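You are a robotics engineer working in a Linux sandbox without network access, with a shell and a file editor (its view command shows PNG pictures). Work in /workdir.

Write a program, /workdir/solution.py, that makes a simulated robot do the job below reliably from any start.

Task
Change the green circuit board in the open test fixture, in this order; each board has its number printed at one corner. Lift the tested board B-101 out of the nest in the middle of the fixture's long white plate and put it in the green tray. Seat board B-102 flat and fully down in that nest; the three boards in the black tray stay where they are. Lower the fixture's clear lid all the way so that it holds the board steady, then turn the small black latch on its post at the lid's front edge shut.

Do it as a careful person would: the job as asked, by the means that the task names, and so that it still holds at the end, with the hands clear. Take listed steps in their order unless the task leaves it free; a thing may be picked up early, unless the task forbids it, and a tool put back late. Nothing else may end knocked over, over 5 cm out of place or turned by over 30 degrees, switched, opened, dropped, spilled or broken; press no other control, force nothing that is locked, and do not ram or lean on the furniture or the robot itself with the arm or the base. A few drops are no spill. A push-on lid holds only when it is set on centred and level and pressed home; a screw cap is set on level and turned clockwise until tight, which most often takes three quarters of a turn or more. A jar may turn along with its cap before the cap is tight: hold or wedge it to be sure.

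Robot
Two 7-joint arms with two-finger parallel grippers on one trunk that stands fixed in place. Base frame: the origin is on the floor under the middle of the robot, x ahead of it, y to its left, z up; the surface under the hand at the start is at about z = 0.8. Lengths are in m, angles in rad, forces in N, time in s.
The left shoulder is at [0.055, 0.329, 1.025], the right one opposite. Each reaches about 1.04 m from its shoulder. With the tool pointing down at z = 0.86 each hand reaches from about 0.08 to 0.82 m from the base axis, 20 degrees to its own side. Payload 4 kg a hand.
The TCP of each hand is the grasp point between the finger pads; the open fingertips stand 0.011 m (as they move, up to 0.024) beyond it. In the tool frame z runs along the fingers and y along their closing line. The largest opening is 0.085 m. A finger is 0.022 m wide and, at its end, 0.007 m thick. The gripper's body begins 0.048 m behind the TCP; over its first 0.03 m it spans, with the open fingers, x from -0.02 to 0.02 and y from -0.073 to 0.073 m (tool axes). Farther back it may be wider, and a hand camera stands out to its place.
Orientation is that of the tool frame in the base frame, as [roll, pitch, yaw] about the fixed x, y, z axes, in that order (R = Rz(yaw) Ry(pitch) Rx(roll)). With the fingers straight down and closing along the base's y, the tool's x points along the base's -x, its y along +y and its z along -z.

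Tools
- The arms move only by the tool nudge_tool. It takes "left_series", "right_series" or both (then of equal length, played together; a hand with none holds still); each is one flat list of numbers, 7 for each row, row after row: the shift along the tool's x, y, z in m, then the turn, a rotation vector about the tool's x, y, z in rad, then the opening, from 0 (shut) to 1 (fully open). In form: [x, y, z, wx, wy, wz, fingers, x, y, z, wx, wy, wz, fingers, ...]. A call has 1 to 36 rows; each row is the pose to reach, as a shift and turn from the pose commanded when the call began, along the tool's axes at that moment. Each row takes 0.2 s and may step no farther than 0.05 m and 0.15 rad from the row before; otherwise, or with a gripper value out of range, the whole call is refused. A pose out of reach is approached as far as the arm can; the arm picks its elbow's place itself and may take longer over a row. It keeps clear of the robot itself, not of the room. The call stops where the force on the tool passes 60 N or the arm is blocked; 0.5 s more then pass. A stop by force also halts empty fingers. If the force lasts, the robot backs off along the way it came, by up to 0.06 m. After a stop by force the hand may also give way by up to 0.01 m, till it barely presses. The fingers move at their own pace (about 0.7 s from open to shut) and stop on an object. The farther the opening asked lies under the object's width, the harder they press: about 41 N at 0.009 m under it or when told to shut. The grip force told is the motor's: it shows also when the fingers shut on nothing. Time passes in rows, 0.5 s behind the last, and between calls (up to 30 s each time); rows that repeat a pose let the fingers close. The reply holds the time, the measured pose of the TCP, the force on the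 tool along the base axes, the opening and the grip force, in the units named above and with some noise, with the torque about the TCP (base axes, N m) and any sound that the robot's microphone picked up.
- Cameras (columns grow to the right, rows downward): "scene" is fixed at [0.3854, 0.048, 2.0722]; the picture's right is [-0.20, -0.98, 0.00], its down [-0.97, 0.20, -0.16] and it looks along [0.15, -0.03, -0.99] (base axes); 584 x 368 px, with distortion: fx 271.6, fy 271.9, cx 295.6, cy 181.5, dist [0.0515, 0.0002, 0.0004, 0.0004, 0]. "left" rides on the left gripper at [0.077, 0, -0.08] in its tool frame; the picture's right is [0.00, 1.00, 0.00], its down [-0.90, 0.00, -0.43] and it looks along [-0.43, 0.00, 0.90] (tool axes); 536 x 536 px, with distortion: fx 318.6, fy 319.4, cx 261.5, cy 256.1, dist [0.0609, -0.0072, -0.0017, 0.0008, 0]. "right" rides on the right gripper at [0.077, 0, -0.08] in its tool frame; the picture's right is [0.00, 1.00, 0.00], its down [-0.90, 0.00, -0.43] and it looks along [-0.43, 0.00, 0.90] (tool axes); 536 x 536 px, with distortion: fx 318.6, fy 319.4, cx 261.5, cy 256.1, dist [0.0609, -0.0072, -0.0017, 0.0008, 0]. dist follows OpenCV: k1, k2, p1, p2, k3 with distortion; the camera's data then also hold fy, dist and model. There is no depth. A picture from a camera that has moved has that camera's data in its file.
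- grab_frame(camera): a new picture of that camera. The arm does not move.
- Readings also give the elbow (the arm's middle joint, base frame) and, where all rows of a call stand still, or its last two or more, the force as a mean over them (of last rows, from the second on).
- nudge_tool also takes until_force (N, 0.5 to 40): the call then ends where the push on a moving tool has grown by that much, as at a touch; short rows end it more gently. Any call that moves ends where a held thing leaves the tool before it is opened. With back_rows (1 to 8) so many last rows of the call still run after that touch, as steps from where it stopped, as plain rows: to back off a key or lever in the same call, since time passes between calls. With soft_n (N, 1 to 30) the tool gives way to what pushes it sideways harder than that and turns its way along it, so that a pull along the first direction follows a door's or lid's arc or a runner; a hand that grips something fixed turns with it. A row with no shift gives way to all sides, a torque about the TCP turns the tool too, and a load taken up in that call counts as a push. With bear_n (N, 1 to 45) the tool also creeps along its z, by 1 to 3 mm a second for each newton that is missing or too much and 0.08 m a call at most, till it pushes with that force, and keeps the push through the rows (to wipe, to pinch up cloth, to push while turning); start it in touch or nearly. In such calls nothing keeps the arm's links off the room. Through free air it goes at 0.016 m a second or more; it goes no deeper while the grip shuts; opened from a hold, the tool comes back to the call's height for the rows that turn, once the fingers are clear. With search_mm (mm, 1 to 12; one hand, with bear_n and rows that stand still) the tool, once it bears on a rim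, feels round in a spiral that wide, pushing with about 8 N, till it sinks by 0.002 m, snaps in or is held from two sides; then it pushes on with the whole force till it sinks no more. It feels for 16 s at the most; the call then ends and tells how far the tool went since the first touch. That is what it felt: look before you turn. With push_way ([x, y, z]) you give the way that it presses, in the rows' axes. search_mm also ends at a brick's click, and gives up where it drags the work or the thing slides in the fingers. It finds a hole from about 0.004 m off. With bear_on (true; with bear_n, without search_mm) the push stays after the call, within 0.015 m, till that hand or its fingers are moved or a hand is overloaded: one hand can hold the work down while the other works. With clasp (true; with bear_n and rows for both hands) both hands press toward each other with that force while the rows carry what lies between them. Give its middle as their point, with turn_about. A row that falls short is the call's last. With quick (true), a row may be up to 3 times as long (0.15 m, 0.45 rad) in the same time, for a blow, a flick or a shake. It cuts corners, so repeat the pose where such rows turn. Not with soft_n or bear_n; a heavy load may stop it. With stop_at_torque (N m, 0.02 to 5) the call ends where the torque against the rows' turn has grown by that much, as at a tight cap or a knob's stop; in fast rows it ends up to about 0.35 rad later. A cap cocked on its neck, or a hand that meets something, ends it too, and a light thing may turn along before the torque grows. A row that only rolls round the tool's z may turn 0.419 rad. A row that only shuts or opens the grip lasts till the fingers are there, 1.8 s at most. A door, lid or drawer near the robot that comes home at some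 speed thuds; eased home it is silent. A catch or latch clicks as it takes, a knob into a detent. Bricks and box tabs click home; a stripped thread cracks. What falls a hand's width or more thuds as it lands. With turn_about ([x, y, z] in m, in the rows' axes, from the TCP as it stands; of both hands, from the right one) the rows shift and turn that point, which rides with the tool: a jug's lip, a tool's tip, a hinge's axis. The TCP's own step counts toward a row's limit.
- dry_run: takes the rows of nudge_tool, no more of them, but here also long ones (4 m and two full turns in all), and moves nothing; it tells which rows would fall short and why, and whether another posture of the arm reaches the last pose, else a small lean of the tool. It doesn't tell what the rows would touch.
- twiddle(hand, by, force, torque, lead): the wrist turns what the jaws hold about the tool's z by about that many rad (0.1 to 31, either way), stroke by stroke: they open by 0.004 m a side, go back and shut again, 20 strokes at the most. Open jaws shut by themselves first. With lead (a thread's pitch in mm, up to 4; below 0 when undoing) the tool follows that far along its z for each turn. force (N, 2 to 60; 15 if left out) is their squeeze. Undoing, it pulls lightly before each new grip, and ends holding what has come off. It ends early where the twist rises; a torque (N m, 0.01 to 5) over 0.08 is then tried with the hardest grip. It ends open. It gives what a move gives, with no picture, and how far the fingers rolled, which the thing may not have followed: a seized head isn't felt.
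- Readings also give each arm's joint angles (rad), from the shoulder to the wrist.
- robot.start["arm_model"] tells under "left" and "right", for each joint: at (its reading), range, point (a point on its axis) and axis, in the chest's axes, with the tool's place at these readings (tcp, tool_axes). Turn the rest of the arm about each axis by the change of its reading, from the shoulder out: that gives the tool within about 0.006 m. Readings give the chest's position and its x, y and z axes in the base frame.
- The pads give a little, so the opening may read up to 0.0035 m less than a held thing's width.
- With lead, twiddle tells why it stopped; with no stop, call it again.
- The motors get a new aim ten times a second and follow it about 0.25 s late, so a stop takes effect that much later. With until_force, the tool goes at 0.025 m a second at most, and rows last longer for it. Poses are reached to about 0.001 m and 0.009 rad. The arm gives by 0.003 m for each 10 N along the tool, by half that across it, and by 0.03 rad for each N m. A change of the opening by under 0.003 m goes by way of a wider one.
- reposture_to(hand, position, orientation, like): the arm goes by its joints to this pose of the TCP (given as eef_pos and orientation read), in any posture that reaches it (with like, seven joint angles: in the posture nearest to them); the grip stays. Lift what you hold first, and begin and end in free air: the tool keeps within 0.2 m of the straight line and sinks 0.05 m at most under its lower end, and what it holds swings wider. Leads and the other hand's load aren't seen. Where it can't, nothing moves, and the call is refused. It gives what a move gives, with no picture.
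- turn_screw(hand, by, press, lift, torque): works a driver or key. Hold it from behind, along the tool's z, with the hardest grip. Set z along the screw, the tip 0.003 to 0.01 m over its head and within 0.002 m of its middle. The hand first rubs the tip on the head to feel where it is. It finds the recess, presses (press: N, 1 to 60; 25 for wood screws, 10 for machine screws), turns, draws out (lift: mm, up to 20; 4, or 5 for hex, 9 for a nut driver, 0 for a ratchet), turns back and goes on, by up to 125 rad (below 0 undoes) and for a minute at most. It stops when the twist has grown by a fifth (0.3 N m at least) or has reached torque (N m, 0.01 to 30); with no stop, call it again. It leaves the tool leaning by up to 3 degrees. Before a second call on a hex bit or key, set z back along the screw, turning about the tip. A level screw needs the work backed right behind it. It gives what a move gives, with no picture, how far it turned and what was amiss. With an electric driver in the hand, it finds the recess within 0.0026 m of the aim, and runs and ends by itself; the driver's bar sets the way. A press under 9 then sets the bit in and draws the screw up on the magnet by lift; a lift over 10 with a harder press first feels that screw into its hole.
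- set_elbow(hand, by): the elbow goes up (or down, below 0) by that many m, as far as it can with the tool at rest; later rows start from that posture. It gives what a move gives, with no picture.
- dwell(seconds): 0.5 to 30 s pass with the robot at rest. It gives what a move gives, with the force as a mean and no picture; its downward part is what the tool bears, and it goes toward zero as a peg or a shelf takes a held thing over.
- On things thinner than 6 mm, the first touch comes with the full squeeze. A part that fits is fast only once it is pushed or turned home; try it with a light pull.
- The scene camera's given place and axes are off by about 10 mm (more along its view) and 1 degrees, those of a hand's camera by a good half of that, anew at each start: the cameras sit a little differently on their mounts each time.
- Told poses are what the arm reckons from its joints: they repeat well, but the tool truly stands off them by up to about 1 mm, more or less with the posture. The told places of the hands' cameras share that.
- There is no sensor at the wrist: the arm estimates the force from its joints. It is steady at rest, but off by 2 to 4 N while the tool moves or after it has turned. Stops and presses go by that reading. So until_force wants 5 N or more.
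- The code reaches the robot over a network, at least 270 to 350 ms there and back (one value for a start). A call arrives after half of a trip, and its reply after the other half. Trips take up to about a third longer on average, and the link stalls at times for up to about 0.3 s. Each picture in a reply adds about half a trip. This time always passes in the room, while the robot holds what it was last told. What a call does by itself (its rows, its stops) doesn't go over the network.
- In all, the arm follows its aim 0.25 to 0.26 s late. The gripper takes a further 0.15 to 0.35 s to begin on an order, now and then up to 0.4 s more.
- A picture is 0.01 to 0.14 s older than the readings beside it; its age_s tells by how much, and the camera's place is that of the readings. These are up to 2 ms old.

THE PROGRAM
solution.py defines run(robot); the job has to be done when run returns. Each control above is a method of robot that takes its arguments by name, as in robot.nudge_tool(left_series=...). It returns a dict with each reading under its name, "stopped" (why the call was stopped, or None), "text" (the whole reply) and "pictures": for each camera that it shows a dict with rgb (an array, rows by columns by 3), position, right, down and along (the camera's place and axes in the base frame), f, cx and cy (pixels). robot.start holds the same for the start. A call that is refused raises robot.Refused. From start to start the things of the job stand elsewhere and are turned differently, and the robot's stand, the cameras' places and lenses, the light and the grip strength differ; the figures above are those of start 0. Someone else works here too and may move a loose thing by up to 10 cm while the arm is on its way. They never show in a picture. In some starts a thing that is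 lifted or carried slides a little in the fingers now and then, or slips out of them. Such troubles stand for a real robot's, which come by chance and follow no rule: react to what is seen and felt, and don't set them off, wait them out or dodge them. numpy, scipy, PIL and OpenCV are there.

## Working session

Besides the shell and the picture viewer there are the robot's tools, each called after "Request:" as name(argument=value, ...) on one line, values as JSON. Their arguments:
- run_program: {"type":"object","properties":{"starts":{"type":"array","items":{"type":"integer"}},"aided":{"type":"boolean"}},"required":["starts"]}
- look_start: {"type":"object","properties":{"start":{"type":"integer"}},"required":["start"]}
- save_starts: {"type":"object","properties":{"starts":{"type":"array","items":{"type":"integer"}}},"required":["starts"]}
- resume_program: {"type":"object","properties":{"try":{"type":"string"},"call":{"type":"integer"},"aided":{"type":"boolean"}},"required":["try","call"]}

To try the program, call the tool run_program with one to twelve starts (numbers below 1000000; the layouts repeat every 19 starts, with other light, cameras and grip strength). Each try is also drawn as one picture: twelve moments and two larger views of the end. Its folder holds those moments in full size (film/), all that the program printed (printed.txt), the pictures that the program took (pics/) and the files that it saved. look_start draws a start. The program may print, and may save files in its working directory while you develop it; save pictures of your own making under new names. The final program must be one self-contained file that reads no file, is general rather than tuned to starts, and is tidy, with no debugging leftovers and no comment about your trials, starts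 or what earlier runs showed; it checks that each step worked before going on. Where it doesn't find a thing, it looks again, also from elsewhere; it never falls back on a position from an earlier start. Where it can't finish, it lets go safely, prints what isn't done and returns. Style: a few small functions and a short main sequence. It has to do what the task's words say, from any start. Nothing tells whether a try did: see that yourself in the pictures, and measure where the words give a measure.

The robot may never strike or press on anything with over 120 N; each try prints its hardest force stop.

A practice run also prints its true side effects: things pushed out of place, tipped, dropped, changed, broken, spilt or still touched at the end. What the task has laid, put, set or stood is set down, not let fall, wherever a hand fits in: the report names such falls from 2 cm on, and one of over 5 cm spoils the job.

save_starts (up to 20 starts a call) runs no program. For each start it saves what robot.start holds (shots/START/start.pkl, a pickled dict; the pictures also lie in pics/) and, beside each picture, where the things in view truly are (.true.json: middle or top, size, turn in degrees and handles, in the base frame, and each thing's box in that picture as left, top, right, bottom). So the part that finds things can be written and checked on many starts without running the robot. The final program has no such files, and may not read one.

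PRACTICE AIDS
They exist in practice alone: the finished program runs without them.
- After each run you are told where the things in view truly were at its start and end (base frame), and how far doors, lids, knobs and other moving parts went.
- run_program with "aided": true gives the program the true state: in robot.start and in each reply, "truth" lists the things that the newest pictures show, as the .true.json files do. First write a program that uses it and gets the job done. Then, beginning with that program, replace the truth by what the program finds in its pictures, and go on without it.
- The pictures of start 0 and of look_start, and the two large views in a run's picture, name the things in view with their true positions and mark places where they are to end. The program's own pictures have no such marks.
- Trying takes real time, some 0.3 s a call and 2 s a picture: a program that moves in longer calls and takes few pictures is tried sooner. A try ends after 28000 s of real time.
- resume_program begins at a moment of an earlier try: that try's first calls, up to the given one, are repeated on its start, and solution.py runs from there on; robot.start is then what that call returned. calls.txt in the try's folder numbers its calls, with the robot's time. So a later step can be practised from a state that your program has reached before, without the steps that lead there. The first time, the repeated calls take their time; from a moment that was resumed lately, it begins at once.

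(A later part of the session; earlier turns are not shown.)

```bash
cd /workdir && wc -l solution.py src/*.py && cat build.sh && sed -n 1,330p solution.py
```

```text
  902 solution.py
  157 src/a_geom.py
  227 src/b_view.py
  174 src/c_arm.py
   57 src/d_drop.py
   39 src/d_exp.py
   17 src/d_exp2.py
   24 src/d_exp3.py
   18 src/d_fake.py
   13 src/d_res.py
  365 src/d_task.py
 1993 total
#!/bin/bash
cd /workdir
cat src/a_geom.py src/b_view.py > dev.py
if [ "$1" = final ]; then cat src/a_geom.py src/b_view.py src/c_arm.py src/d_task.py | grep -v '# DEBUG$' > solution.py
else cat src/a_geom.py src/b_view.py src/c_arm.py src/d_task.py > solution.py; fi
python -c "import ast;ast.parse(open('solution.py').read())"; wc -l solution.py
"""Change the board in the test fixture, lower the lid and shut the latch.

Poses are 4 x 4 matrices in the base frame, lengths are in m and angles in degrees.
A board's frame has its origin under the board's middle and x pointing away from the
white connector. The nest's frame is that of a board seated in it.
"""
from functools import cache

import cv2
import numpy as np
from numpy.linalg import inv, norm
from scipy import fft, ndimage, optimize
from scipy.spatial.transform import Rotation

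BENCH_Z = 0.80
NEST_Z = BENCH_Z + 0.10
CAN_WIDTH = 0.0455              # the metal can on a board, by which it is held
BOARD_SIZE = np.array([0.094, 0.072])
TRAY_SIZE = np.array([0.170, 0.150])
TRAY_RIM, TRAY_FLOOR = 0.022, 0.005
LEAN = 25                       # at this lean of the fingers the hand camera looks straight down
UPPER_ARM, FOREARM, WRIST_TO_TCP = 0.42, 0.314, 0.31
TURNING_PLACE = (0.44, -0.02)   # far enough from the left shoulder to turn the hand any way


class Trouble(Exception):
    """A step cannot be finished."""


class Slipped(Exception):
    """The board has left the fingers."""


# ------------------------------------------------------------------ poses

def frame(point=(0, 0, 0), yaw=0, pitch=0, roll=0):
    pose = np.eye(4)
    pose[:3, :3] = Rotation.from_euler("xyz", [roll, pitch, yaw], degrees=True).as_matrix()
    pose[:3, 3] = point
    return pose


def twist(x):
    """The pose for a shift and a rotation vector."""
    pose = frame(x[:3])
    pose[:3, :3] = Rotation.from_rotvec(x[3:6]).as_matrix()
    return pose


def carry_points(pose, points):
    return np.asarray(points) @ pose[:3, :3].T + pose[:3, 3]


def raised(pose, height):
    return frame((0, 0, height)) @ pose


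def apart(one, other):
    return norm(one[:3, 3] - other[:3, 3])


def yaw_of(pose):
    return np.degrees(np.arctan2(pose[1, 0], pose[0, 0]))


def tilt_of(pose):
    return np.degrees(np.arccos(np.clip(pose[2, 2], -1, 1)))


def hand_at(point, yaw=0, lean=LEAN):
    """The tool with its fingers down and leaning toward yaw, its camera on the upper side."""
    return frame(point, yaw, -lean, 180)


def wrapped(angle):
    return (angle + 180) % 360 - 180


def between(poses, step, turn):
    """Steps through the tool poses, none longer than step or turning more than turn."""
    def numbers(pose):
        angles = Rotation.from_matrix((pose @ frame(roll=180))[:3, :3]).as_euler("xyz", degrees=True)
        return np.r_[pose[:3, 3], angles[::-1]]

    steps = []
    for last, goal in zip(map(numbers, poses), map(numbers, poses[1:])):
        goal[3] = last[3] + wrapped(goal[3] - last[3])
        count = int(max(norm(goal[:3] - last[:3]) / step, abs(goal[3:] - last[3:]).sum() / turn)) + 1
        steps += [frame(x[:3], *x[3:]) @ frame(roll=180) for x in np.linspace(last, goal, count + 1)[1:]]
    return steps


# ------------------------------------------------------------------ shapes
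# A shape is a list of edge samples: point, direction (anticlockwise round the shape) and
# +1 where the inside is darker, -1 where it is lighter, 0 where it may be either.

def box(x, y, z, size_x, size_y, shade, pitch=4.0):
    """The edge of a level rectangle, given in mm."""
    rows = []
    for side, (half, length) in enumerate(2 * [(size_x / 2, size_y), (size_y / 2, size_x)]):
        out = np.array([np.cos(side * np.pi / 2), np.sin(side * np.pi / 2), 0])
        along = np.cross((0, 0, 1), out)
        count = max(1, round(length / pitch))
        for t in (np.arange(count) + 0.5) / count - 0.5:
            rows.append([*((x, y, z) + half * out + 0.9 * t * length * along) / 1000, *along, shade])
    return np.array(rows)


def disc(x, y, z, radius, shade, count):
    """The edge of a level circle, given in mm."""
    return np.array([[(x + radius * np.cos(a)) / 1000, (y + radius * np.sin(a)) / 1000, z / 1000,
                      -np.sin(a), np.cos(a), 0, shade]
                     for a in np.arange(count) * 2 * np.pi / count])


CORNERS = [(-1, -1), (-1, 1), (1, 1), (1, -1)]
BOARD_PARTS = np.vstack([box(0, 0, 1.6, 72, 94, 0),            # outline
                         box(6, 10, 17, 39.5, 45.2, 0),        # can
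                         box(-27, 5, 10, 10.2, 34.2, -1),      # connector
                         box(5, -29, 2.6, 14, 14, 1)])         # chip
LEVELS = np.unique(BOARD_PARTS[:, 2])
BOARD_MARKS = np.vstack([disc(6 + 14 * i, 10 + 8.5 * j, 17, 1, 1, 4)               # holes in the can
                         for i in (-1, 1) for j in range(-2, 3)]
                        + [box(-27, 4 * j - 8.5, 10, 5, 2, 1, 2.5) for j in range(8)]  # slots
                        + [disc(32.1 * i, 43.1 * j, 1.6, 2.4, -1, 6) for i, j in CORNERS])  # pads
BOARD_HULL = np.array([(0.036 * i, 0.047 * j, 0) for i, j in CORNERS]
                      + [(0.006 + 0.02 * i, 0.01 + 0.023 * j, 0.017) for i, j in CORNERS])
TILTS = [frame(pitch=tilt * np.cos(way), roll=tilt * np.sin(way))       # ways in which a board may lean
         for tilt, count in ((0, 1), (16, 8), (32, 12)) for way in np.arange(count) * 2 * np.pi / count]
NEST_BLOCKS = np.vstack([box(40.5 * i, 42.5 * j, 5, 6, 12, -1, 2.5) for i, j in CORNERS]
                        + [box(34.5 * i, 51.5 * j, 5, 18, 6, -1, 2.5) for i, j in CORNERS])

LAST_DIGIT = frame((0.0292, -0.0149, 0.0016))      # on the board's label
STROKES = {1: [(-2.3, 0), (2.3, 0), (0, 0), (0, 6.3), (-2, 5.3)],
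           2: [(2.4, 0), (-2.2, 0), (-2, 1), (1.5, 3.8), (1.9, 5), (1.2, 6.1), (-1.4, 6.1), (-2.1, 4.8)],
           3: [(-2.1, 1.3), (-1, 0), (1, 0), (2, 1.6), (0, 3.3), (1.8, 5), (0.9, 6.3), (-1, 6.3), (-2, 5.1)]}

# The fixture, in the nest's frame.
HINGE = frame((0.193, -0.057, 0.019))
HANDLE = frame((-0.3155, 0, 0.013))                # the middle of the lid's bar, from the hinge
LATCH = frame((-0.115, -0.142, 0.032))             # shut, its wing points along -x
LANE = [(-0.33, -0.025, 0), (-0.18, -0.025, 0)]    # leads to the nest between the stand and the latch
STRIP_Y = -0.145                                   # free bench between the module and the grey case
FIXED = np.array([(-2.0, 2.0, -2.0, 2.0, -0.075),          # x from, to, y from, to, top: low things
                  (-0.12, 0.3, -0.36, 0.36, -0.018),       # the fixture's base
                  (-0.065, 0.065, -0.3, 0.3, 0.012),       # the white plate and its guides
                  (-0.04, 0.08, -0.34, -0.23, 0.11),       # clamps
                  (-0.04, 0.08, 0.21, 0.32, 0.11),
                  (-0.14, -0.10, -0.17, -0.12, 0.046),     # latch
                  (-0.275, -0.115, 0.083, 0.26, 0.086)])   # the stand before the fixture

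# Spheres (x, y, z, radius) round the hand in the tool's frame, and round a board in its own.
HAND = np.array([(0, 0.05, -0.062, 0.025), (0, -0.05, -0.062, 0.025), (0, 0, -0.065, 0.025),
                 (0, 0, -0.13, 0.05), (0, 0, -0.2, 0.05), (0.077, 0, -0.095, 0.03)])
FINGERS = np.array([(0, y, 0.018, 0.025) for y in (-0.04, 0, 0.04)])
LOAD = np.array([(x, y, 0, 0.02) for x in (-0.036, 0, 0.036) for y in (-0.047, 0, 0.047)])


# ------------------------------------------------------------------ seeing

class View:
    """A picture with its camera's pose."""

    def __init__(self, picture, mount=np.eye(4)):
        self.picture = picture
        self.told = frame(picture["position"])
        axes = np.column_stack([picture["right"], picture["down"], picture["along"]])
        self.told[:3, :3] = Rotation.from_matrix(axes).as_matrix()
        self.camera = self.told @ mount
        self.rgb = np.asarray(picture["rgb"], np.float32)
        self.grey = cv2.GaussianBlur(self.rgb.mean(axis=2), (0, 0), 0.6)
        red, green, blue = np.moveaxis(cv2.GaussianBlur(self.rgb, (0, 0), 1), -1, 0)
        self.greenness = (green - np.maximum(red, blue)) / (green + 20)

    def project(self, pose, points):
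        """Pixels of points that are given in the frame pose."""
        local = carry_points(inv(self.camera) @ pose, points)
        x, y = np.moveaxis(np.clip(local[..., :2] / np.maximum(local[..., 2:], 1e-3), -2, 2), -1, 0)
        pic = self.picture
        k1, k2, p1, p2, k3 = pic.get("dist", np.zeros(5))
        r2 = x * x + y * y
        radial = 1 + r2 * (k1 + r2 * (k2 + r2 * k3))
        u = x * radial + 2 * p1 * x * y + p2 * (r2 + 2 * x * x)
        v = y * radial + 2 * p2 * x * y + p1 * (r2 + 2 * y * y)
        return np.stack([pic["f"] * u + pic["cx"], pic.get("fy", pic["f"]) * v + pic["cy"]], -1)

    def plan(self, image, pose, count, step, outside=None):
        """The image laid on the xy plane of pose: count by count cells, the first index along x."""
        ticks = (np.arange(count) - (count - 1) / 2) * step
        points = np.stack([*np.meshgrid(ticks, ticks, indexing="ij"), np.zeros((count, count))], -1)
        border = cv2.BORDER_REPLICATE if outside is None else cv2.BORDER_CONSTANT
        return cv2.remap(image, self.project(pose, points).astype(np.float32), None,
                         cv2.INTER_LINEAR, borderMode=border, borderValue=outside or 0)

    def edges(self, pose, shape, reach):
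        """For each sample of the shape, the image edge within reach (m): pixel, normal, found."""
        pixels = self.project(pose, shape[:, :3])
        along = self.project(pose, shape[:, :3] + 1e-4 * shape[:, 3:6]) - pixels
        normal = along[:, ::-1] * (-1, 1) / (norm(along, axis=1, keepdims=True) + 1e-9)
        reach = max(1.2, reach * self.picture["f"] / apart(pose, self.camera))
        offsets = np.arange(-np.ceil(reach) - 1, np.ceil(reach) + 1.1, 0.5)
        spots = pixels[:, None] + offsets[:, None] * normal[:, None]
        grey = ndimage.map_coordinates(self.grey, [spots[..., 1], spots[..., 0]], cval=np.nan)
        rise = np.nan_to_num(grey[:, 2:] - grey[:, :-2])
        rise = np.where(shape[:, 6:], rise * shape[:, 6:], abs(rise))
        before, here, after = rise[:, :-2], rise[:, 1:-1], rise[:, 2:]
        offsets = offsets[2:-2] + 0.25 * (before - after) / np.minimum(before - 2 * here + after, -1e-6)
        peak = (here >= before) & (here >= after) & (here > 2.5)
        score = np.sqrt(here * peak + 0.0) * np.exp(-(offsets / reach) ** 2)
        best = np.arange(len(shape)), score.argmax(axis=1)
        found = peak[best]
        return pixels + np.where(found, offsets[best], 0)[:, None] * normal, normal, found

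    def fit(self, pose, stages, stiff=0.5):
        """Move pose till the shapes lie on the image's edges; stages are (shape, reach)."""
        for shape, reach in stages:
            pixels, normal, found = self.edges(pose, shape, reach)

            def misses(x):
                off = (self.project(pose @ twist(x), shape[:, :3]) - pixels) * normal
                return np.r_[off.sum(axis=1) * found, 10 * x[:3], stiff * x[3:5], 0.5 * x[5]]

            pose = pose @ twist(optimize.least_squares(
                misses, np.zeros(6), loss="cauchy", f_scale=300 * reach,
                x_scale=3 * [1e-3] + 3 * [1e-2], max_nfev=20).x)
        return pose

    def agreement(self, pose, shape, within=(0.7,)):
        """The share of the shape's samples that lie within so many pixels of an image edge."""
        spots, _, found = self.edges(pose, shape, 0.001)
        off = norm(spots - self.project(pose, shape[:, :3]), axis=1)
        return np.mean([found & (off < pixels) for pixels in within])


def edge_directions(view, pose, count, step):
    """Edges on the plane of pose as complex numbers: size up to 1, angle twice the edge's."""
    grey = cv2.GaussianBlur(view.plan(view.grey, pose, 2 * count, step / 2), (0, 0), 0.7)
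    slope = np.gradient(grey, axis=0) + 1j * np.gradient(grey, axis=1)
    field = slope ** 2 / (abs(slope) ** 2 + (0.04 * grey + 1) ** 2)
    return ndimage.gaussian_filter(field.reshape(count, 2, count, 2).mean(axis=(1, 3)), 0.6)


@cache
def board_stamps(count, step):
    """The spectra of a board's edges for each yaw (in steps of 5) and each of its levels."""
    stamps = np.zeros((72, len(LEVELS), count, count), np.complex64)
    for turn, stamp in enumerate(stamps):
        cells = np.round(carry_points(frame(yaw=5 * turn), BOARD_PARTS[:, :3]) / step).astype(int) % count
        along = carry_points(frame(yaw=5 * turn), BOARD_PARTS[:, 3:6])
        stamp[LEVELS.searchsorted(BOARD_PARTS[:, 2]), cells[:, 0], cells[:, 1]] = -(along @ (1, 1j, 0)) ** 2
    return fft.fft2(stamps).conj() / len(BOARD_PARTS)


def board_guesses(view, plane, count=256, step=0.002):
    """Places on the xy plane of that pose that look like a board lying on it: (score, pose), best first."""
    edges = np.complex64([edge_directions(view, plane @ frame((0, 0, z)), count, step) for z in LEVELS])
    scores = fft.ifft2((board_stamps(count, step) * fft.fft2(edges)).sum(axis=1)).real
    green = (view.plan(view.greenness, plane, count, step, 0.0) > 0.1).astype(np.float32)
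    best = scores.max(axis=0) * (cv2.blur(green, 2 * (round(0.08 / step),)) > 0.05)
    peaks = np.argwhere((best == ndimage.maximum_filter(best, round(0.06 / step))) & (best > 0.15))
    return sorted(((best[i, j], plane @ frame(np.r_[(np.array([i, j]) - (count - 1) / 2) * step, 0],
                                              5 * scores[:, i, j].argmax()))
                   for i, j in peaks), key=lambda guess: -guess[0])


def fit_board(view, guess):
    """The board's pose near the guess, and how well its small marks agree."""
    whole = np.vstack([BOARD_PARTS, BOARD_MARKS])
    pose = view.fit(guess, [(BOARD_PARTS, 0.005), (BOARD_PARTS, 0.003)], stiff=20)
    pose = view.fit(pose, [(BOARD_PARTS, 0.002), (whole, 0.001), (whole, 0.0007)])
    return pose, view.agreement(pose, BOARD_MARKS)


def board_at(view, guess):
    """The pose of a board that lies or leans at about the guess, or None."""
    fits = [fit_board(view, guess)]
    if fits[0][1] < 0.8:
        leaning = [found for tilt in TILTS for found in board_guesses(view, guess @ tilt, 96)[:1]]
        fits += [fit_board(view, pose) for _, pose in sorted(leaning, key=lambda found: -found[0])[:2]]
    pose, agreement = max(fits, key=lambda fit: fit[1])
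    return pose if agreement > 0.55 else None


def boards_in(view, heights):
    """Poses of the boards that the picture shows at about these heights, from its middle outward."""
    eye, along = view.camera[:3, 3], view.camera[:3, 2]
    for z in heights:
        middle = frame(eye + along * (z - eye[2]) / along[2])
        guesses = [guess for _, guess in board_guesses(view, middle)[:3]]
        for guess in sorted(guesses, key=lambda guess: apart(guess, middle)):
            pose = board_at(view, guess)
            if pose is not None:
                yield pose


def board_near(view, guess):
    """The pose of the board at the guess, else of one elsewhere in the picture, else None."""
    pose = board_at(view, guess)
    return next(boards_in(view, guess[2, 3] + np.array([0, 0.012, -0.012])), None) if pose is None else pose


def last_digit(view, board):
    """The last digit of the board's number, or None where it cannot be read."""
    patch = view.plan(view.rgb.mean(axis=2), board @ LAST_DIGIT, 44, 0.00025)[:, 6:-6]
    scores = {None: 0.58}
    for digit, stroke in STROKES.items():
        glyph = np.full((36, 24), 255, np.uint8)
        cv2.polylines(glyph, [np.int32((11.5, 30.3) * np.array(16) + np.array(stroke) * (64, -64))],
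                      False, 0, 5, cv2.LINE_AA, 4)
        glyph = cv2.GaussianBlur(glyph.astype(np.float32), (0, 0), 1.5)
        scores[digit] = cv2.matchTemplate(patch, glyph, cv2.TM_CCOEFF_NORMED).max()
    return max(scores, key=scores.get)


def find_rectangle(view, evidence, middle, size, enough, count=200):
    """The pose of a level rectangle round middle with evidence +1 inside and -1 outside, or None."""
    step = size[0] / 44
    plan = view.plan(evidence.astype(np.float32), frame(middle), count, step, 0.0)
    ticks = np.arange(-36, 37) * step
    cells = np.stack([*np.meshgrid(ticks, ticks, indexing="ij"), np.zeros((73, 73))], -1)
    best, pose = enough, None
    for yaw in range(-90, 90, 3):
        beyond = (abs(carry_points(frame(yaw=-yaw), cells)[..., :2]) - size / 2).max(axis=-1) / step
        stamp = np.clip(-2 * beyond, -1, 1) * (beyond < 5)
        score = cv2.filter2D(plan, -1, stamp / abs(stamp).sum(), borderType=cv2.BORDER_CONSTANT)
        if score.max() > best:
            cell = np.array(np.unravel_index(score.argmax(), score.shape)) - (count - 1) / 2
            best, pose = score.max(), frame(middle + np.r_[cell * step, 0], yaw)
    return pose
```

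```bash
cd /workdir && sed -n 330,620p solution.py
```

```text
def find_tray(view, middle, board=None):
    """The pose of the green tray's floor, or None. What the fingers and the board hide counts for nothing."""
    evidence = np.where(view.greenness > 0.15, 1.0, -1.0)
    evidence[view.rgb.max(axis=2) < 0.4 * np.median(view.grey)] = 0
    if board is not None:
        outline = cv2.convexHull(view.project(board, 1.1 * BOARD_HULL).astype(np.int32))
        cv2.fillConvexPoly(evidence, outline, 0)
    rim = find_rectangle(view, evidence, np.r_[middle[:2], BENCH_Z + TRAY_RIM], TRAY_SIZE, 0.2)
    return None if rim is None else raised(rim, TRAY_FLOOR - TRAY_RIM)


def find_upturned(view, middle):
    """The olive underside of a board that lies on its can (x along it, z down), or None."""
    red, green, blue = np.moveaxis(cv2.GaussianBlur(view.rgb, (0, 0), 2) / np.median(view.rgb, axis=(0, 1)), -1, 0)
    olive = (np.minimum(red, green) - blue > 0.13 * (green + 0.15)) & (green > 0.9 * red)
    back = find_rectangle(view, np.where(olive, 1, -1), np.r_[middle[:2], BENCH_Z + 0.018], BOARD_SIZE, 0.5)
    return None if back is None else back @ frame(roll=180)


def handle_at(nest, angle):
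    """The middle of the lid's bar when the lid is open by that angle."""
    return nest @ HINGE @ frame(pitch=angle) @ HANDLE


def lid_angle(view, nest, about):
    """How far the lid is open, by the outline of its handle; None if it isn't near about."""
    rods = ([(0, y, 0, 0, 1, 0) for y in np.linspace(-0.038, 0.038, 16)]
            + [(x, y, 0, 1, 0, 0) for x in np.linspace(0.012, 0.03, 6) for y in (-0.05, 0.05)])
    points, along = np.hsplit(np.array(rods), 2)
    scores = {None: 0.55}
    for angle in np.arange(max(-2, about - 15), about + 15, 0.25):
        handle = handle_at(nest, angle)
        side = np.cross(along, points - (inv(handle) @ view.camera)[:3, 3])
        side *= 0.0048 / norm(side, axis=1, keepdims=True)
        outline = np.vstack([np.c_[points + sign * side, along, np.zeros(len(rods))] for sign in (1, -1)])
        scores[angle] = view.agreement(handle, outline, (1, 2, 3))
    return max(scores, key=scores.get)


def latch_angle(view, nest):
    """How far the latch is open, by the way its black wing lies; None if that doesn't show."""
    scores = {None: 0.2}
    for angle in range(-10, 101, 2):
        patch = view.plan(view.grey, nest @ LATCH @ frame(yaw=angle) @ frame((-0.0075, 0, 0.01)), 48, 0.0005)
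        strips = ndimage.uniform_filter1d(np.log(patch + 5).mean(axis=0), 3)
        scores[angle] = max(min(strips[i - 10], strips[i + 10]) - strips[i - 4:i + 5].mean() for i in range(17, 31))
    return max(scores, key=scores.get)


# ------------------------------------------------------------------ moving

class Arm:
    """One arm with its gripper and camera."""

    def __init__(self, robot, side):
        self.robot, self.side = robot, side
        self.mount = np.eye(4)      # the camera's true pose in the frame of its told one
        self.opening = 0.085
        self.held = None            # pose of the board in the tool's frame
        self.shoulder = (np.array(robot.start["arm_model"][side]["point"][1]) @ robot.start["chest axes"]
                         + robot.start["chest position"])
        self.read(robot.start)
        self.aim = self.pose        # the pose last commanded
        self.lens = inv(self.pose) @ View(robot.grab_frame(camera=side)["pictures"][side]).told

    def read(self, reply):
        roll, pitch, yaw = np.degrees(reply[self.side + "_orientation"])
        self.pose = frame(reply[self.side + "_eef_pos"], yaw, pitch, roll)
        self.gap = reply[self.side + "_finger_gap"]
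        self.joints = np.degrees(reply[self.side + "_joint angles"])
        if reply.get("stopped"):
            self.aim = self.pose
        if self.held is not None and (self.gap < CAN_WIDTH - 0.006 or "left the tool" in reply["text"]):
            self.held = None
            raise Slipped

    def look(self):
        view = View(self.robot.grab_frame(camera=self.side)["pictures"][self.side], self.mount)
        self.pose = view.told @ inv(self.lens)
        return view

    def series(self, poses):
        """The poses as the rows of a call. Their rotation vectors go on smoothly past half a turn."""
        rows, turn = [], np.zeros(3)
        for step in inv(self.aim) @ poses:
            short = Rotation.from_matrix(step[:3, :3]).as_rotvec()
            turn = min(short, short * (1 - 2 * np.pi / (norm(short) + 1e-9)), key=lambda way: norm(way - turn))
            rows += [*step[:3, 3], *turn, self.opening / 0.085]
        return {self.side + "_series": [float(value) for value in rows]}

    def move(self, *goals, step=0.04, turn=7.0, **options):
        """Go through the goals; False if the move was stopped or fell short."""
        poses = between([self.aim, *goals], step, turn)
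        while poses:
            part, poses = poses[:24], poses[24:]
            reply = self.robot.nudge_tool(**self.series(part), **options)
            self.aim = part[-1]
            self.read(reply)
            short = apart(self.aim, self.pose) > (0.004 if options else 0.01)
            if reply["stopped"] or short or abs(self.aim - self.pose)[:3, :3].max() > 0.05:
                self.aim = self.pose
                return False
        return True

    def reaches(self, *goals):
        reply = self.robot.dry_run(**self.series(between([self.aim, *goals], 1, 60)))
        return "every row is in reach" in reply["text"]

    def settle(self, goal):
        """Go to the goal and correct what the arm misses it by."""
        for _ in range(3):
            self.move(goal, goal, goal, step=0.015)
            miss = apart(goal, self.pose)
            if miss < 0.0007:
                break
            self.aim = frame((goal - self.pose)[:3, 3] * 0.0004 / miss) @ self.pose

    def grip(self, opening):
        self.opening = opening
        self.move(self.aim)

    def release(self):
        self.held = None
        self.grip(0.062)
        self.move(raised(self.pose, 0.04), step=0.015)

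    def rise(self):
        self.move(raised(self.pose, max(0, BENCH_Z + 0.3 - self.pose[2, 3])))

    def go_home(self):
        """Come to the waiting place with the elbow up and every joint well inside its range."""
        point, swing = ((0.56, 0.12, 1.12), 0.5) if self.side == "left" else ((0.57, -0.36, 1.15), 0.0)
        self.rise()
        try:
            self.read(self.robot.reposture_to(
                hand=self.side, position=list(point), orientation=[np.pi, -np.radians(LEAN), 0.0],
                like=[swing, 0.3, 0.0, 1.4, 0.0, 1.1, -swing]))
            self.aim = self.pose
        except self.robot.Refused:
            home = hand_at(point)
            turn = self.turns_to(home)[0]
            self.move(*[hand_at(point, part * -turn) for part in np.linspace(1, 0, 4)])

    def to_wrist(self, pose):
        return carry_points(pose, (0, 0, -WRIST_TO_TCP)) - self.shoulder

    def cramped(self, pose):
        """Whether the wrist would be so near the shoulder that the arm folds up or tips backward."""
        line = self.to_wrist(pose)
        length = norm(line)
        elbow = np.arccos(min(1, (UPPER_ARM ** 2 + length ** 2 - FOREARM ** 2) / (2 * UPPER_ARM * length)))
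        return length < 0.265 or np.degrees(np.arccos(line[2] / length) - elbow) < 8

    def turns_to(self, goal):
        """The two ways to turn the hand to the goal's yaw; first the one that rolls the wrist less far."""
        turn = wrapped(yaw_of(goal) - yaw_of(self.aim))
        swing = np.diff([np.degrees(np.arctan2(*self.to_wrist(pose)[1::-1])) for pose in (self.aim, goal)])[0]
        return sorted((turn, turn - np.copysign(360, turn)), key=lambda way: abs(self.joints[6] + swing - way))

    def eye_on(self, point, distance, yaw=0, lean=LEAN):
        """The tool pose that puts the point in the middle of the picture, that far from the camera."""
        hand = hand_at((0, 0, 0), yaw, lean)
        return frame(point - carry_points(hand @ self.lens, (0, 0, distance))) @ hand


def headroom(nest, pose, spheres):
    """How far the spheres, given in the frame pose, lie above the fixed things under them."""
    x, y, z = carry_points(inv(nest) @ pose, spheres[:, :3]).T[..., None]
    radius = spheres[:, 3:]
    near, far, right, left, top = FIXED.T
    over = (x + radius > near) & (x - radius < far) & (y + radius > right) & (y - radius < left)
    return np.where(over, z - radius - top, np.inf).min()


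def route(arm, nest, goal, turn, spheres):
    """Steps to the goal that keep the spheres just over the fixed things.

    Long turns are made in the open, and a board goes on and off the fixture by the lane before the nest.
    """
    low = min(arm.aim[2, 3], goal[2, 3])
    stops = [hand_at((*TURNING_PLACE, low), yaw_of(arm.aim) + part * turn)
             for part in np.linspace(0, 1, 4) if abs(turn) > 50]
    leaves, enters = ((inv(nest) @ pose)[0, 3] > -0.2 for pose in (arm.aim, goal))
    if arm.held is not None and leaves != enters:
        level = goal if enters else hand_at((0, 0, 0), yaw_of(arm.aim))
        lane = [frame(np.r_[point[:2], low] - level[:3, 3]) @ level for point in carry_points(nest, LANE)]
        stops = stops + lane if enters else lane[::-1] + stops
    line = [arm.aim] + between([arm.aim, *stops, goal], 0.03, 6.5)
    lifts = ndimage.maximum_filter1d([max(0, -headroom(nest, pose, spheres)) for pose in line], 3)
    return [raised(pose, lift) for pose, lift in zip(line, lifts)] + [goal]


def travel(arm, nest, goals, below=0.0):
    """Go to the first goal that can be reached, along with the place so far below; its index, or None."""
    empty = arm.held is None
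    load = FINGERS if empty else np.c_[carry_points(arm.held, LOAD[:, :3]), LOAD[:, 3]]
    free = [i for i, goal in enumerate(goals)
            if min(headroom(nest, raised(goal, -below), HAND), headroom(nest, goal, load - (0, 0, 0, 0.015))) > 0]
    free.sort(key=lambda i: arm.cramped(goals[i]) or arm.cramped(raised(goals[i], -below)))
    twisted = arm.joints[1] < 0 or abs(arm.joints[2]) > 90
    for from_home in [False] if not (empty and free) else [True] if twisted else [False, True]:
        if from_home:
            arm.go_home()
        for i in free:
            for turn in arm.turns_to(goals[i]):
                way = route(arm, nest, goals[i], turn, np.vstack([HAND, load]))
                if arm.reaches(*way[::len(way) // 24 + 1], goals[i], raised(goals[i], -below)):
                    return i if arm.move(*way) else None
    return None


def hover(arm, nest, point, distance, yaw):
    """Bring the camera over the point, with the hand turned to yaw where it can be."""
    goals = [arm.eye_on(point, distance, yaw + turn, lean)
             for turn in (0, 180, 90, -90) for lean in (LEAN, 38, 10, -8 if distance > 0.25 else 48)]
    return travel(arm, nest, goals) is not None


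# ------------------------------------------------------------------ finding

def calibrate(arm, board):
    """Fit the camera's place on the hand so that views of the board from several sides agree."""
    sightings = []
    middle = np.r_[carry_points(board, (0.015, 0, 0))[:2], NEST_Z]
    for aside, yaw, lean in ((0.06, 0, 25), (0, -45, 28), (0, 0, 50), (0, 25, 32), (-0.06, 0, 25), (0, 0, 25)):
        arm.move(arm.eye_on(middle + (0, aside, 0), 0.18, yaw, lean))
        view = arm.look()
        pose = board_near(view, board)
        if pose is not None:
            sightings.append((view.told, inv(view.camera) @ pose))
    if len(sightings) < 5:
        return None

    def misses(x):
        corners = carry_points(frame(x[6:9], x[9]), BOARD_HULL)
        off = [carry_points(told @ twist(x) @ seen, BOARD_HULL) - corners for told, seen in sightings]
        return np.r_[1000 * np.ravel(off), 30 * x[:3], 15 * x[3:6]]

    x = optimize.least_squares(misses, np.r_[np.zeros(6), board[:3, 3], yaw_of(board)], x_scale="jac").x
    arm.mount = twist(x)
    return frame(x[6:9], x[9])


def find_nest(arm):
    """The nest's pose, from the board in it and the blocks round that."""
    for x, y in ((0.58, 0.13), (0.58, 0.28), (0.56, -0.02), (0.64, 0.15)):
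        arm.move(hand_at((x, y, NEST_Z + 0.22)))
        for board in boards_in(arm.look(), (NEST_Z, NEST_Z - 0.02, NEST_Z + 0.02)):
            board = calibrate(arm, board) if abs(board[2, 3] - NEST_Z) < 0.04 else None
            if board is not None:
                view = arm.look()
                seen = fit_board(view, board)[0]
                blocks = view.fit(seen, [(NEST_BLOCKS, 0.002), (NEST_BLOCKS, 0.001)], stiff=200)
                off = inv(seen) @ blocks
                if view.agreement(blocks, NEST_BLOCKS) > 0.4:
                    return board @ frame((*off[:2, 3], 0), yaw_of(off))
    raise Trouble("the nest was not found")


def inspect(arm, nest, board):
    """The board's pose from close by and the last digit of its number, each None where it doesn't show."""
    for over in ((0.035, -0.015, 0), (0.06, -0.045, 0), (0.06, 0.015, 0)):
        if hover(arm, nest, carry_points(board, over), 0.19, yaw_of(board)):
            view = arm.look()
            board = board_near(view, board)
            digit = None if board is None else last_digit(view, board)
            if board is None or digit is not None:
                return board, digit
    return board, None


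def find_board(arm, nest, digit, near):
    """Look for the board round the point near, then all over the work area.

    A board whose number is hidden counts only if it lies close to that point.
    """
    area = [(-0.45, 0), (-0.25, -0.05), (-0.05, 0), (-0.45, -0.28), (-0.25, -0.28), (-0.42, 0.15)]
    spots = sorted((np.r_[nest[:2, 3] + offset, BENCH_Z + 0.05] for offset in area), key=lambda spot: norm(spot - near))
    heights = sorted(BENCH_Z + np.array([0.003, 0.025, 0.08, 0.1]), key=lambda z: abs(z - near[2]))
    for spot in [near] + 2 * spots:
        if hover(arm, nest, spot, 0.3, 0):
            view, others = arm.look(), []
            upturned = find_upturned(view, spot)
            if upturned is not None:
                return upturned
            for guess in boards_in(view, heights):
                if all(apart(guess, other) > 0.03 for other in others):
                    others.append(guess)
                    board, read = inspect(arm, nest, guess)
```

```bash
cd /workdir && sed -n 620,910p solution.py
```

```text
                    board, read = inspect(arm, nest, guess)
                    hidden = board is not None and read is None and norm(board[:2, 3] - near[:2]) < 0.1
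                    if read == digit or hidden:
                        return board
    raise Trouble(f"board B-10{digit} was not found")


def locate_tray(arm, nest):
    """The green tray's rough pose, from the scene camera or else from the hand's."""
    middle = np.array([0.3, nest[1, 3] - 0.25, BENCH_Z])
    tray = find_tray(View(arm.robot.grab_frame(camera="scene")["pictures"]["scene"]), middle)
    for aside in (0, -0.15, 0.15, 0.3):
        if tray is None and hover(arm, nest, middle + (0, aside, 0), 0.36, -45):
            tray = find_tray(arm.look(), middle, None if arm.held is None else arm.pose @ arm.held)
    if tray is None:
        raise Trouble("the green tray was not found")
    return tray


# ------------------------------------------------------------------ handling a board

def grasp(turn, lean):
    """The tool in the board's frame when it grips the can with the fingertips just over the board."""
    tips = hand_at((0.003, 0, 0.005 + 0.011 * np.sin(np.radians(lean))), 0, lean)
    return frame((0.006, 0.010, 0), turn) @ tips @ frame((0, 0, -0.022))


def check_hold(arm):
    """Measure anew how the board sits in the fingers; returns the view."""
    view = arm.look()
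    board = board_at(view, arm.pose @ arm.held)
    if board is not None and apart(board, arm.pose @ arm.held) < 0.025:
        arm.held = inv(arm.pose) @ board
    return view


def pick_up(arm, nest, board):
    """Grip the board by its can and lift it; False if it has moved or the grip missed."""
    arm.opening = 0.062
    holds = [grasp(turn, lean) for turn in (0, 180) for lean in (LEAN, 36, 15, 46)]
    chosen = travel(arm, nest, [raised(board @ hold, 0.035) for hold in holds], below=0.035)
    if chosen is None:
        raise Trouble("a board lies where it cannot be gripped")
    hold = holds[chosen]
    seen, agreement = fit_board(arm.look(), board)
    if agreement < 0.5 or apart(seen, board) > 0.01:
        return False
    arm.settle(seen @ raised(hold, 0.02))
    if arm.move(seen @ hold, step=0.005, until_force=10):
        arm.grip(0)
    if abs(arm.gap - CAN_WIDTH) > 0.004:
        arm.release()
        return False
    arm.held = inv(arm.pose) @ seen
    arm.move(raised(arm.pose, 0.025), frame((-0.01, 0, 0.03)) @ arm.pose, step=0.008)
    check_hold(arm)
    return True


def carry(arm, nest, places, height):
    """Bring the held board over the first of the places that can be reached; returns that one."""
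    chosen = travel(arm, nest, [raised(place, height) @ inv(arm.held) for place in places], below=height)
    return None if chosen is None else places[chosen]


def set_down(arm, place):
    """Lower the held board onto the place and let go; False if it doesn't come to rest there."""
    for _ in range(2):
        check_hold(arm)
        arm.settle(raised(place, 0.01) @ inv(arm.held))
    arm.move(raised(place, -0.003) @ inv(arm.held), step=0.002, until_force=7)
    check_hold(arm)
    if carry_points(inv(place) @ arm.pose @ arm.held, BOARD_HULL[:4])[:, 2].max() > 0.003:
        arm.move(raised(arm.pose, 0.015), step=0.008)
        return False
    arm.release()
    return True


def put_in_tray(arm, nest):
    """Carry the held board to the tray, following it if it is moved; returns where it was put."""
    tray, height, place = locate_tray(arm, nest), 0.045, frame(yaw=-30)
    for _ in range(8):
        places = [tray @ frame(yaw=turn) for turn in (0, 90, 180, 270)]
        place = carry(arm, nest, sorted(places, key=lambda pose: abs(yaw_of(inv(place) @ pose))), height)
        if place is None:
            raise Trouble("the green tray is out of reach")
        seen = find_tray(check_hold(arm), tray[:3, 3], arm.pose @ arm.held)
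        if seen is None:
            tray, height = locate_tray(arm, nest), 0.1
        elif apart(seen, tray) < 0.008 and set_down(arm, place):
            return place
        else:
            tray, height = seen, 0.045
    raise Trouble("the board does not go into the green tray")


def lies_in_tray(arm, nest, board):
    if board[2, 3] > BENCH_Z + 0.008 or tilt_of(board) > 4 or not hover(arm, nest, board[:3, 3], 0.26, yaw_of(board)):
        return False
    tray = find_tray(arm.look(), board[:3, 3], board)
    return tray is not None and np.all(
        abs(carry_points(inv(tray) @ board, BOARD_HULL)[:, :2]) < TRAY_SIZE / 2)


def put_in_nest(arm, nest):
    """Seat the held board, or lay it down for a new grip if this one doesn't reach; returns where it was put."""
    if abs(yaw_of(inv(arm.held))) < 90 and carry(arm, nest, [nest], 0.025) is not None:
        for _ in range(4):
            if set_down(arm, nest):
                return nest
    return lay_aside(arm, nest)


def lay_aside(arm, nest):
    """Lay the held board on the free bench before the fixture, turned so that it is easy to grip."""
    tray = locate_tray(arm, nest)
    places = [frame((nest[0, 3] - 0.39, nest[1, 3] + y, nest[2, 3] - NEST_Z + BENCH_Z), yaw)
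              for y in (0, 0.06, -0.06, 0.12) for yaw in (70, 100, 40)]
    place = carry(arm, nest, [pose for pose in places if apart(pose, tray) > 0.18], 0.04)
    if place is None or not any(set_down(arm, place) for _ in range(3)):
        raise Trouble("the board cannot be laid down for a new grip")
    return place


def lies_in_nest(arm, nest, board):
    corners = BOARD_HULL[:4]
    off = carry_points(inv(nest) @ board, corners) - corners
    return abs(off[:, :2]).max() < 0.003 and abs(off[:, 2]).max() < 0.0025


def slide(arm, nest, back, yaw, *points):
    """Press on an upturned board, turn it toward yaw and slide it through the points of the nest's frame."""
    x, y, z = (inv(nest) @ back)[:3, 3]
    turn = np.clip((yaw_of(back) - yaw + 90) % 180 - 90, -56, 56)
    first, *way = [nest @ hand_at((*point, z), 15 + part * turn, 45) @ frame((0, 0, -0.028))
                   for point, part in [((x, y), 0.5)] + [(point, -0.5) for point in points]]
    arm.opening = 0.054
    if travel(arm, nest, [raised(first, 0.04)], below=0.02) is None:
        raise Trouble("a board lies upside down where it cannot be reached")
    arm.move(raised(first, -0.015), step=0.004, until_force=6)
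    arm.move(*[raised(pose, (arm.aim - first)[2, 3]) for pose in way],
             step=0.015, bear_n=8, push_way=(-arm.aim[2, :3]).tolist())


def turn_over(arm, nest, back):
    """Grip an upturned board by its long edges, roll it round, stand it on the bench and let it tip back."""
    hold = frame(back[:3, 3], yaw_of(back)) @ hand_at((-0.03, 0, 0.006), 0, 55)
    if travel(arm, nest, [raised(hold, 0.045)], below=0.045) is None or not arm.move(hold, step=0.005, until_force=8):
        raise Trouble("a board lies upside down where it cannot be gripped")
    arm.grip(0.064)
    arm.move(raised(hold, 0.03), frame((-0.05, 0, 0.085)) @ hold)
    rolls = [[arm.aim @ frame(yaw=angle) for angle in np.linspace(0, end, 27)] for end in (180, -180)]
    if arm.gap > 0.067 and any(arm.reaches(*roll) and arm.move(*roll, turn=8) for roll in rolls):
        arm.move(frame((0.04, 0, -0.045)) @ arm.aim, step=0.004, until_force=6)
    else:
        arm.move(hold, step=0.005, until_force=8)
    arm.grip(0.085)


def recover(arm, nest, back):
    """Take an upturned board one step on: out from behind the module, into the free strip, right side up."""
    x, y, _ = (inv(nest) @ back)[:3, 3]
    clear_y = STRIP_Y if abs(y - STRIP_Y) < 0.04 else y
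    if x > -0.21 and y > STRIP_Y + 0.02:
        slide(arm, nest, back, 90, (-0.145, y), (-0.145, STRIP_Y), (-0.172, STRIP_Y))
    elif abs(yaw_of(back)) > 10 or abs(y - clear_y) > 0.009:
        slide(arm, nest, back, 0, (min(x, -0.172), clear_y))
    else:
        turn_over(arm, nest, back)
    near = np.r_[arm.pose[:2, 3], BENCH_Z]
    arm.go_home()
    return near


def transfer(arm, nest, digit, near, put, arrived):
    """Fetch and put the board whose number ends in digit till it is seen to have arrived."""
    for _ in range(14):
        arm.opening = 0.085
        board = find_board(arm, nest, digit, near)
        if tilt_of(board) > 90:
            near = recover(arm, nest, board)
        elif arrived(arm, nest, board):
            return
        else:
            try:
                near = (put(arm, nest) if pick_up(arm, nest, board) else board)[:3, 3]
            except Slipped:
                near = arm.pose[:3, 3] - (0, 0, 0.06)
    raise Trouble(f"board B-10{digit} did not get to its place")


# ------------------------------------------------------------------ lid and latch

def on_handle(nest, angle, back=0.008):
    """The tool with its fingers above and below the lid's bar, or so far back from there."""
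    return hand_at(handle_at(nest, angle)[:3, 3], yaw_of(nest), 62) @ frame((0, 0, -back), -90)


def front_view(arm, nest):
    arm.opening = 0.085
    arm.go_home()
    arm.move(arm.eye_on(carry_points(nest, (-0.10, -0.09, 0.03)), 0.2))
    return arm.look()


def lower_lid(arm, nest):
    """Lead the lid down by its handle, and see that it lies shut."""
    for about in (70, 70, 85, 55, 40, 25, 10):
        arm.opening = 0.026
        arm.go_home()
        arm.move(on_handle(nest, about, 0.13))
        angle = lid_angle(arm.look(), nest, about)
        if angle is not None:
            arm.move(on_handle(nest, angle, 0.05))
            arm.move(on_handle(nest, angle), until_force=10)
            arm.grip(0.007)
            arc = [on_handle(nest, a) for a in np.linspace(angle, 4, 24)[1:]]
            if 0.008 < arm.gap < 0.013 and arm.move(*arc):
                arm.move(on_handle(nest, -0.6), step=0.002, until_force=12)
            arm.grip(0.026)
            back = arm.pose @ frame((0, 0, -0.055))
            arm.move(back, raised(back, 0.1))
        angle = lid_angle(front_view(arm, nest), nest, 0)
        if angle is not None and angle < 1.5:
            return
    raise Trouble("the lid does not lie shut")


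def on_latch(nest, angle):
    """The tool with its fingertips on both sides of the latch's wing."""
    return nest @ LATCH @ frame(yaw=angle) @ hand_at((-0.0085, 0, 0.0047)) @ frame((0, 0, -0.024))


def shut_latch(arm, watcher, nest):
    """Turn the latch by its wing till the other hand's camera sees it shut."""
    for _ in range(4):
        angle = latch_angle(front_view(watcher, nest), nest)
        watcher.move(raised(watcher.pose, 0.1), hand_at(carry_points(nest, (-0.2, 0.2, 0.24))))
        if angle is not None and angle < 7:
            return
        if angle is not None:
            arm.opening = 0.016
            above = raised(on_latch(nest, angle), 0.02)
            arm.move(raised(above, 0.1), above)
            arm.settle(above)
            if arm.move(on_latch(nest, angle), step=0.003, until_force=8):
                arm.grip(0.002)
                arm.move(*[on_latch(nest, a) for a in np.linspace(angle, -2, 24)[1:]])
                arm.grip(0.016)
            arm.move(raised(arm.pose, 0.04), step=0.01)
            arm.go_home()
    raise Trouble("the latch is not seen shut")


def let_go(arm):
    """Set down what the hand holds where it is, and rise from there."""
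    if arm.held is not None:
        arm.held = None
        arm.move(raised(arm.pose, BENCH_Z + 0.02 - arm.pose[2, 3]), until_force=7)
        arm.release()
    arm.rise()


def run(robot):
    left, right = Arm(robot, "left"), Arm(robot, "right")
    to_do = ["put B-101 in the green tray", "seat B-102 in the nest", "lower the lid", "shut the latch"]
    try:
        right.go_home()
        left.go_home()
        nest = find_nest(left)
        transfer(left, nest, 1, nest[:3, 3], put_in_tray, lies_in_tray)
        to_do.pop(0)
        transfer(left, nest, 2, carry_points(nest, (-0.45, 0, -0.1)), put_in_nest, lies_in_nest)
        to_do.pop(0)
        lower_lid(left, nest)
        to_do.pop(0)
        shut_latch(right, left, nest)
        print("Done.")
    except (Trouble, robot.Refused) as trouble:
        print(f"Stopped: {trouble}. Not done: {', '.join(to_do)}.")
        let_go(left)
        let_go(right)
```

```bash
cd /workdir && cp solution.py final_before_wrap.py && awk 'length > 108 {print NR": "length": "$0}' solution.py
```

```text
136: 109:            3: [(-2.1, 1.3), (-1, 0), (1, 0), (2, 1.6), (0, 3.3), (1.8, 5), (0.9, 6.3), (-1, 6.3), (-2, 5.1)]}
333: 110:     """The pose of the green tray's floor, or None. What the fingers and the board hide counts for nothing."""
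345: 115:     red, green, blue = np.moveaxis(cv2.GaussianBlur(view.rgb, (0, 0), 2) / np.median(view.rgb, axis=(0, 1)), -1, 0)
375: 109:         patch = view.plan(view.grey, nest @ LATCH @ frame(yaw=angle) @ frame((-0.0075, 0, 0.01)), 48, 0.0005)
377: 116:         scores[angle] = max(min(strips[i - 10], strips[i + 10]) - strips[i - 4:i + 5].mean() for i in range(17, 31))
418: 111:             turn = min(short, short * (1 - 2 * np.pi / (norm(short) + 1e-9)), key=lambda way: norm(way - turn))
488: 110:         swing = np.diff([np.degrees(np.arctan2(*self.to_wrist(pose)[1::-1])) for pose in (self.aim, goal)])[0]
489: 111:         return sorted((turn, turn - np.copysign(360, turn)), key=lambda way: abs(self.joints[6] + swing - way))
529: 114:             if min(headroom(nest, raised(goal, -below), HAND), headroom(nest, goal, load - (0, 0, 0, 0.015))) > 0]
556: 111:     for aside, yaw, lean in ((0.06, 0, 25), (0, -45, 28), (0, 0, 50), (0, 25, 32), (-0.06, 0, 25), (0, 0, 25)):
609: 120:     spots = sorted((np.r_[nest[:2, 3] + offset, BENCH_Z + 0.05] for offset in area), key=lambda spot: norm(spot - near))
718: 118:     if board[2, 3] > BENCH_Z + 0.008 or tilt_of(board) > 4 or not hover(arm, nest, board[:3, 3], 0.26, yaw_of(board)):
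726: 113:     """Seat the held board, or lay it down for a new grip if this one doesn't reach; returns where it was put."""
752: 109:     """Press on an upturned board, turn it toward yaw and slide it through the points of the nest's frame."""
766: 109:     """Grip an upturned board by its long edges, roll it round, stand it on the bench and let it tip back."""
768: 118:     if travel(arm, nest, [raised(hold, 0.045)], below=0.045) is None or not arm.move(hold, step=0.005, until_force=8):
781: 109:     """Take an upturned board one step on: out from behind the module, into the free strip, right side up."""
```

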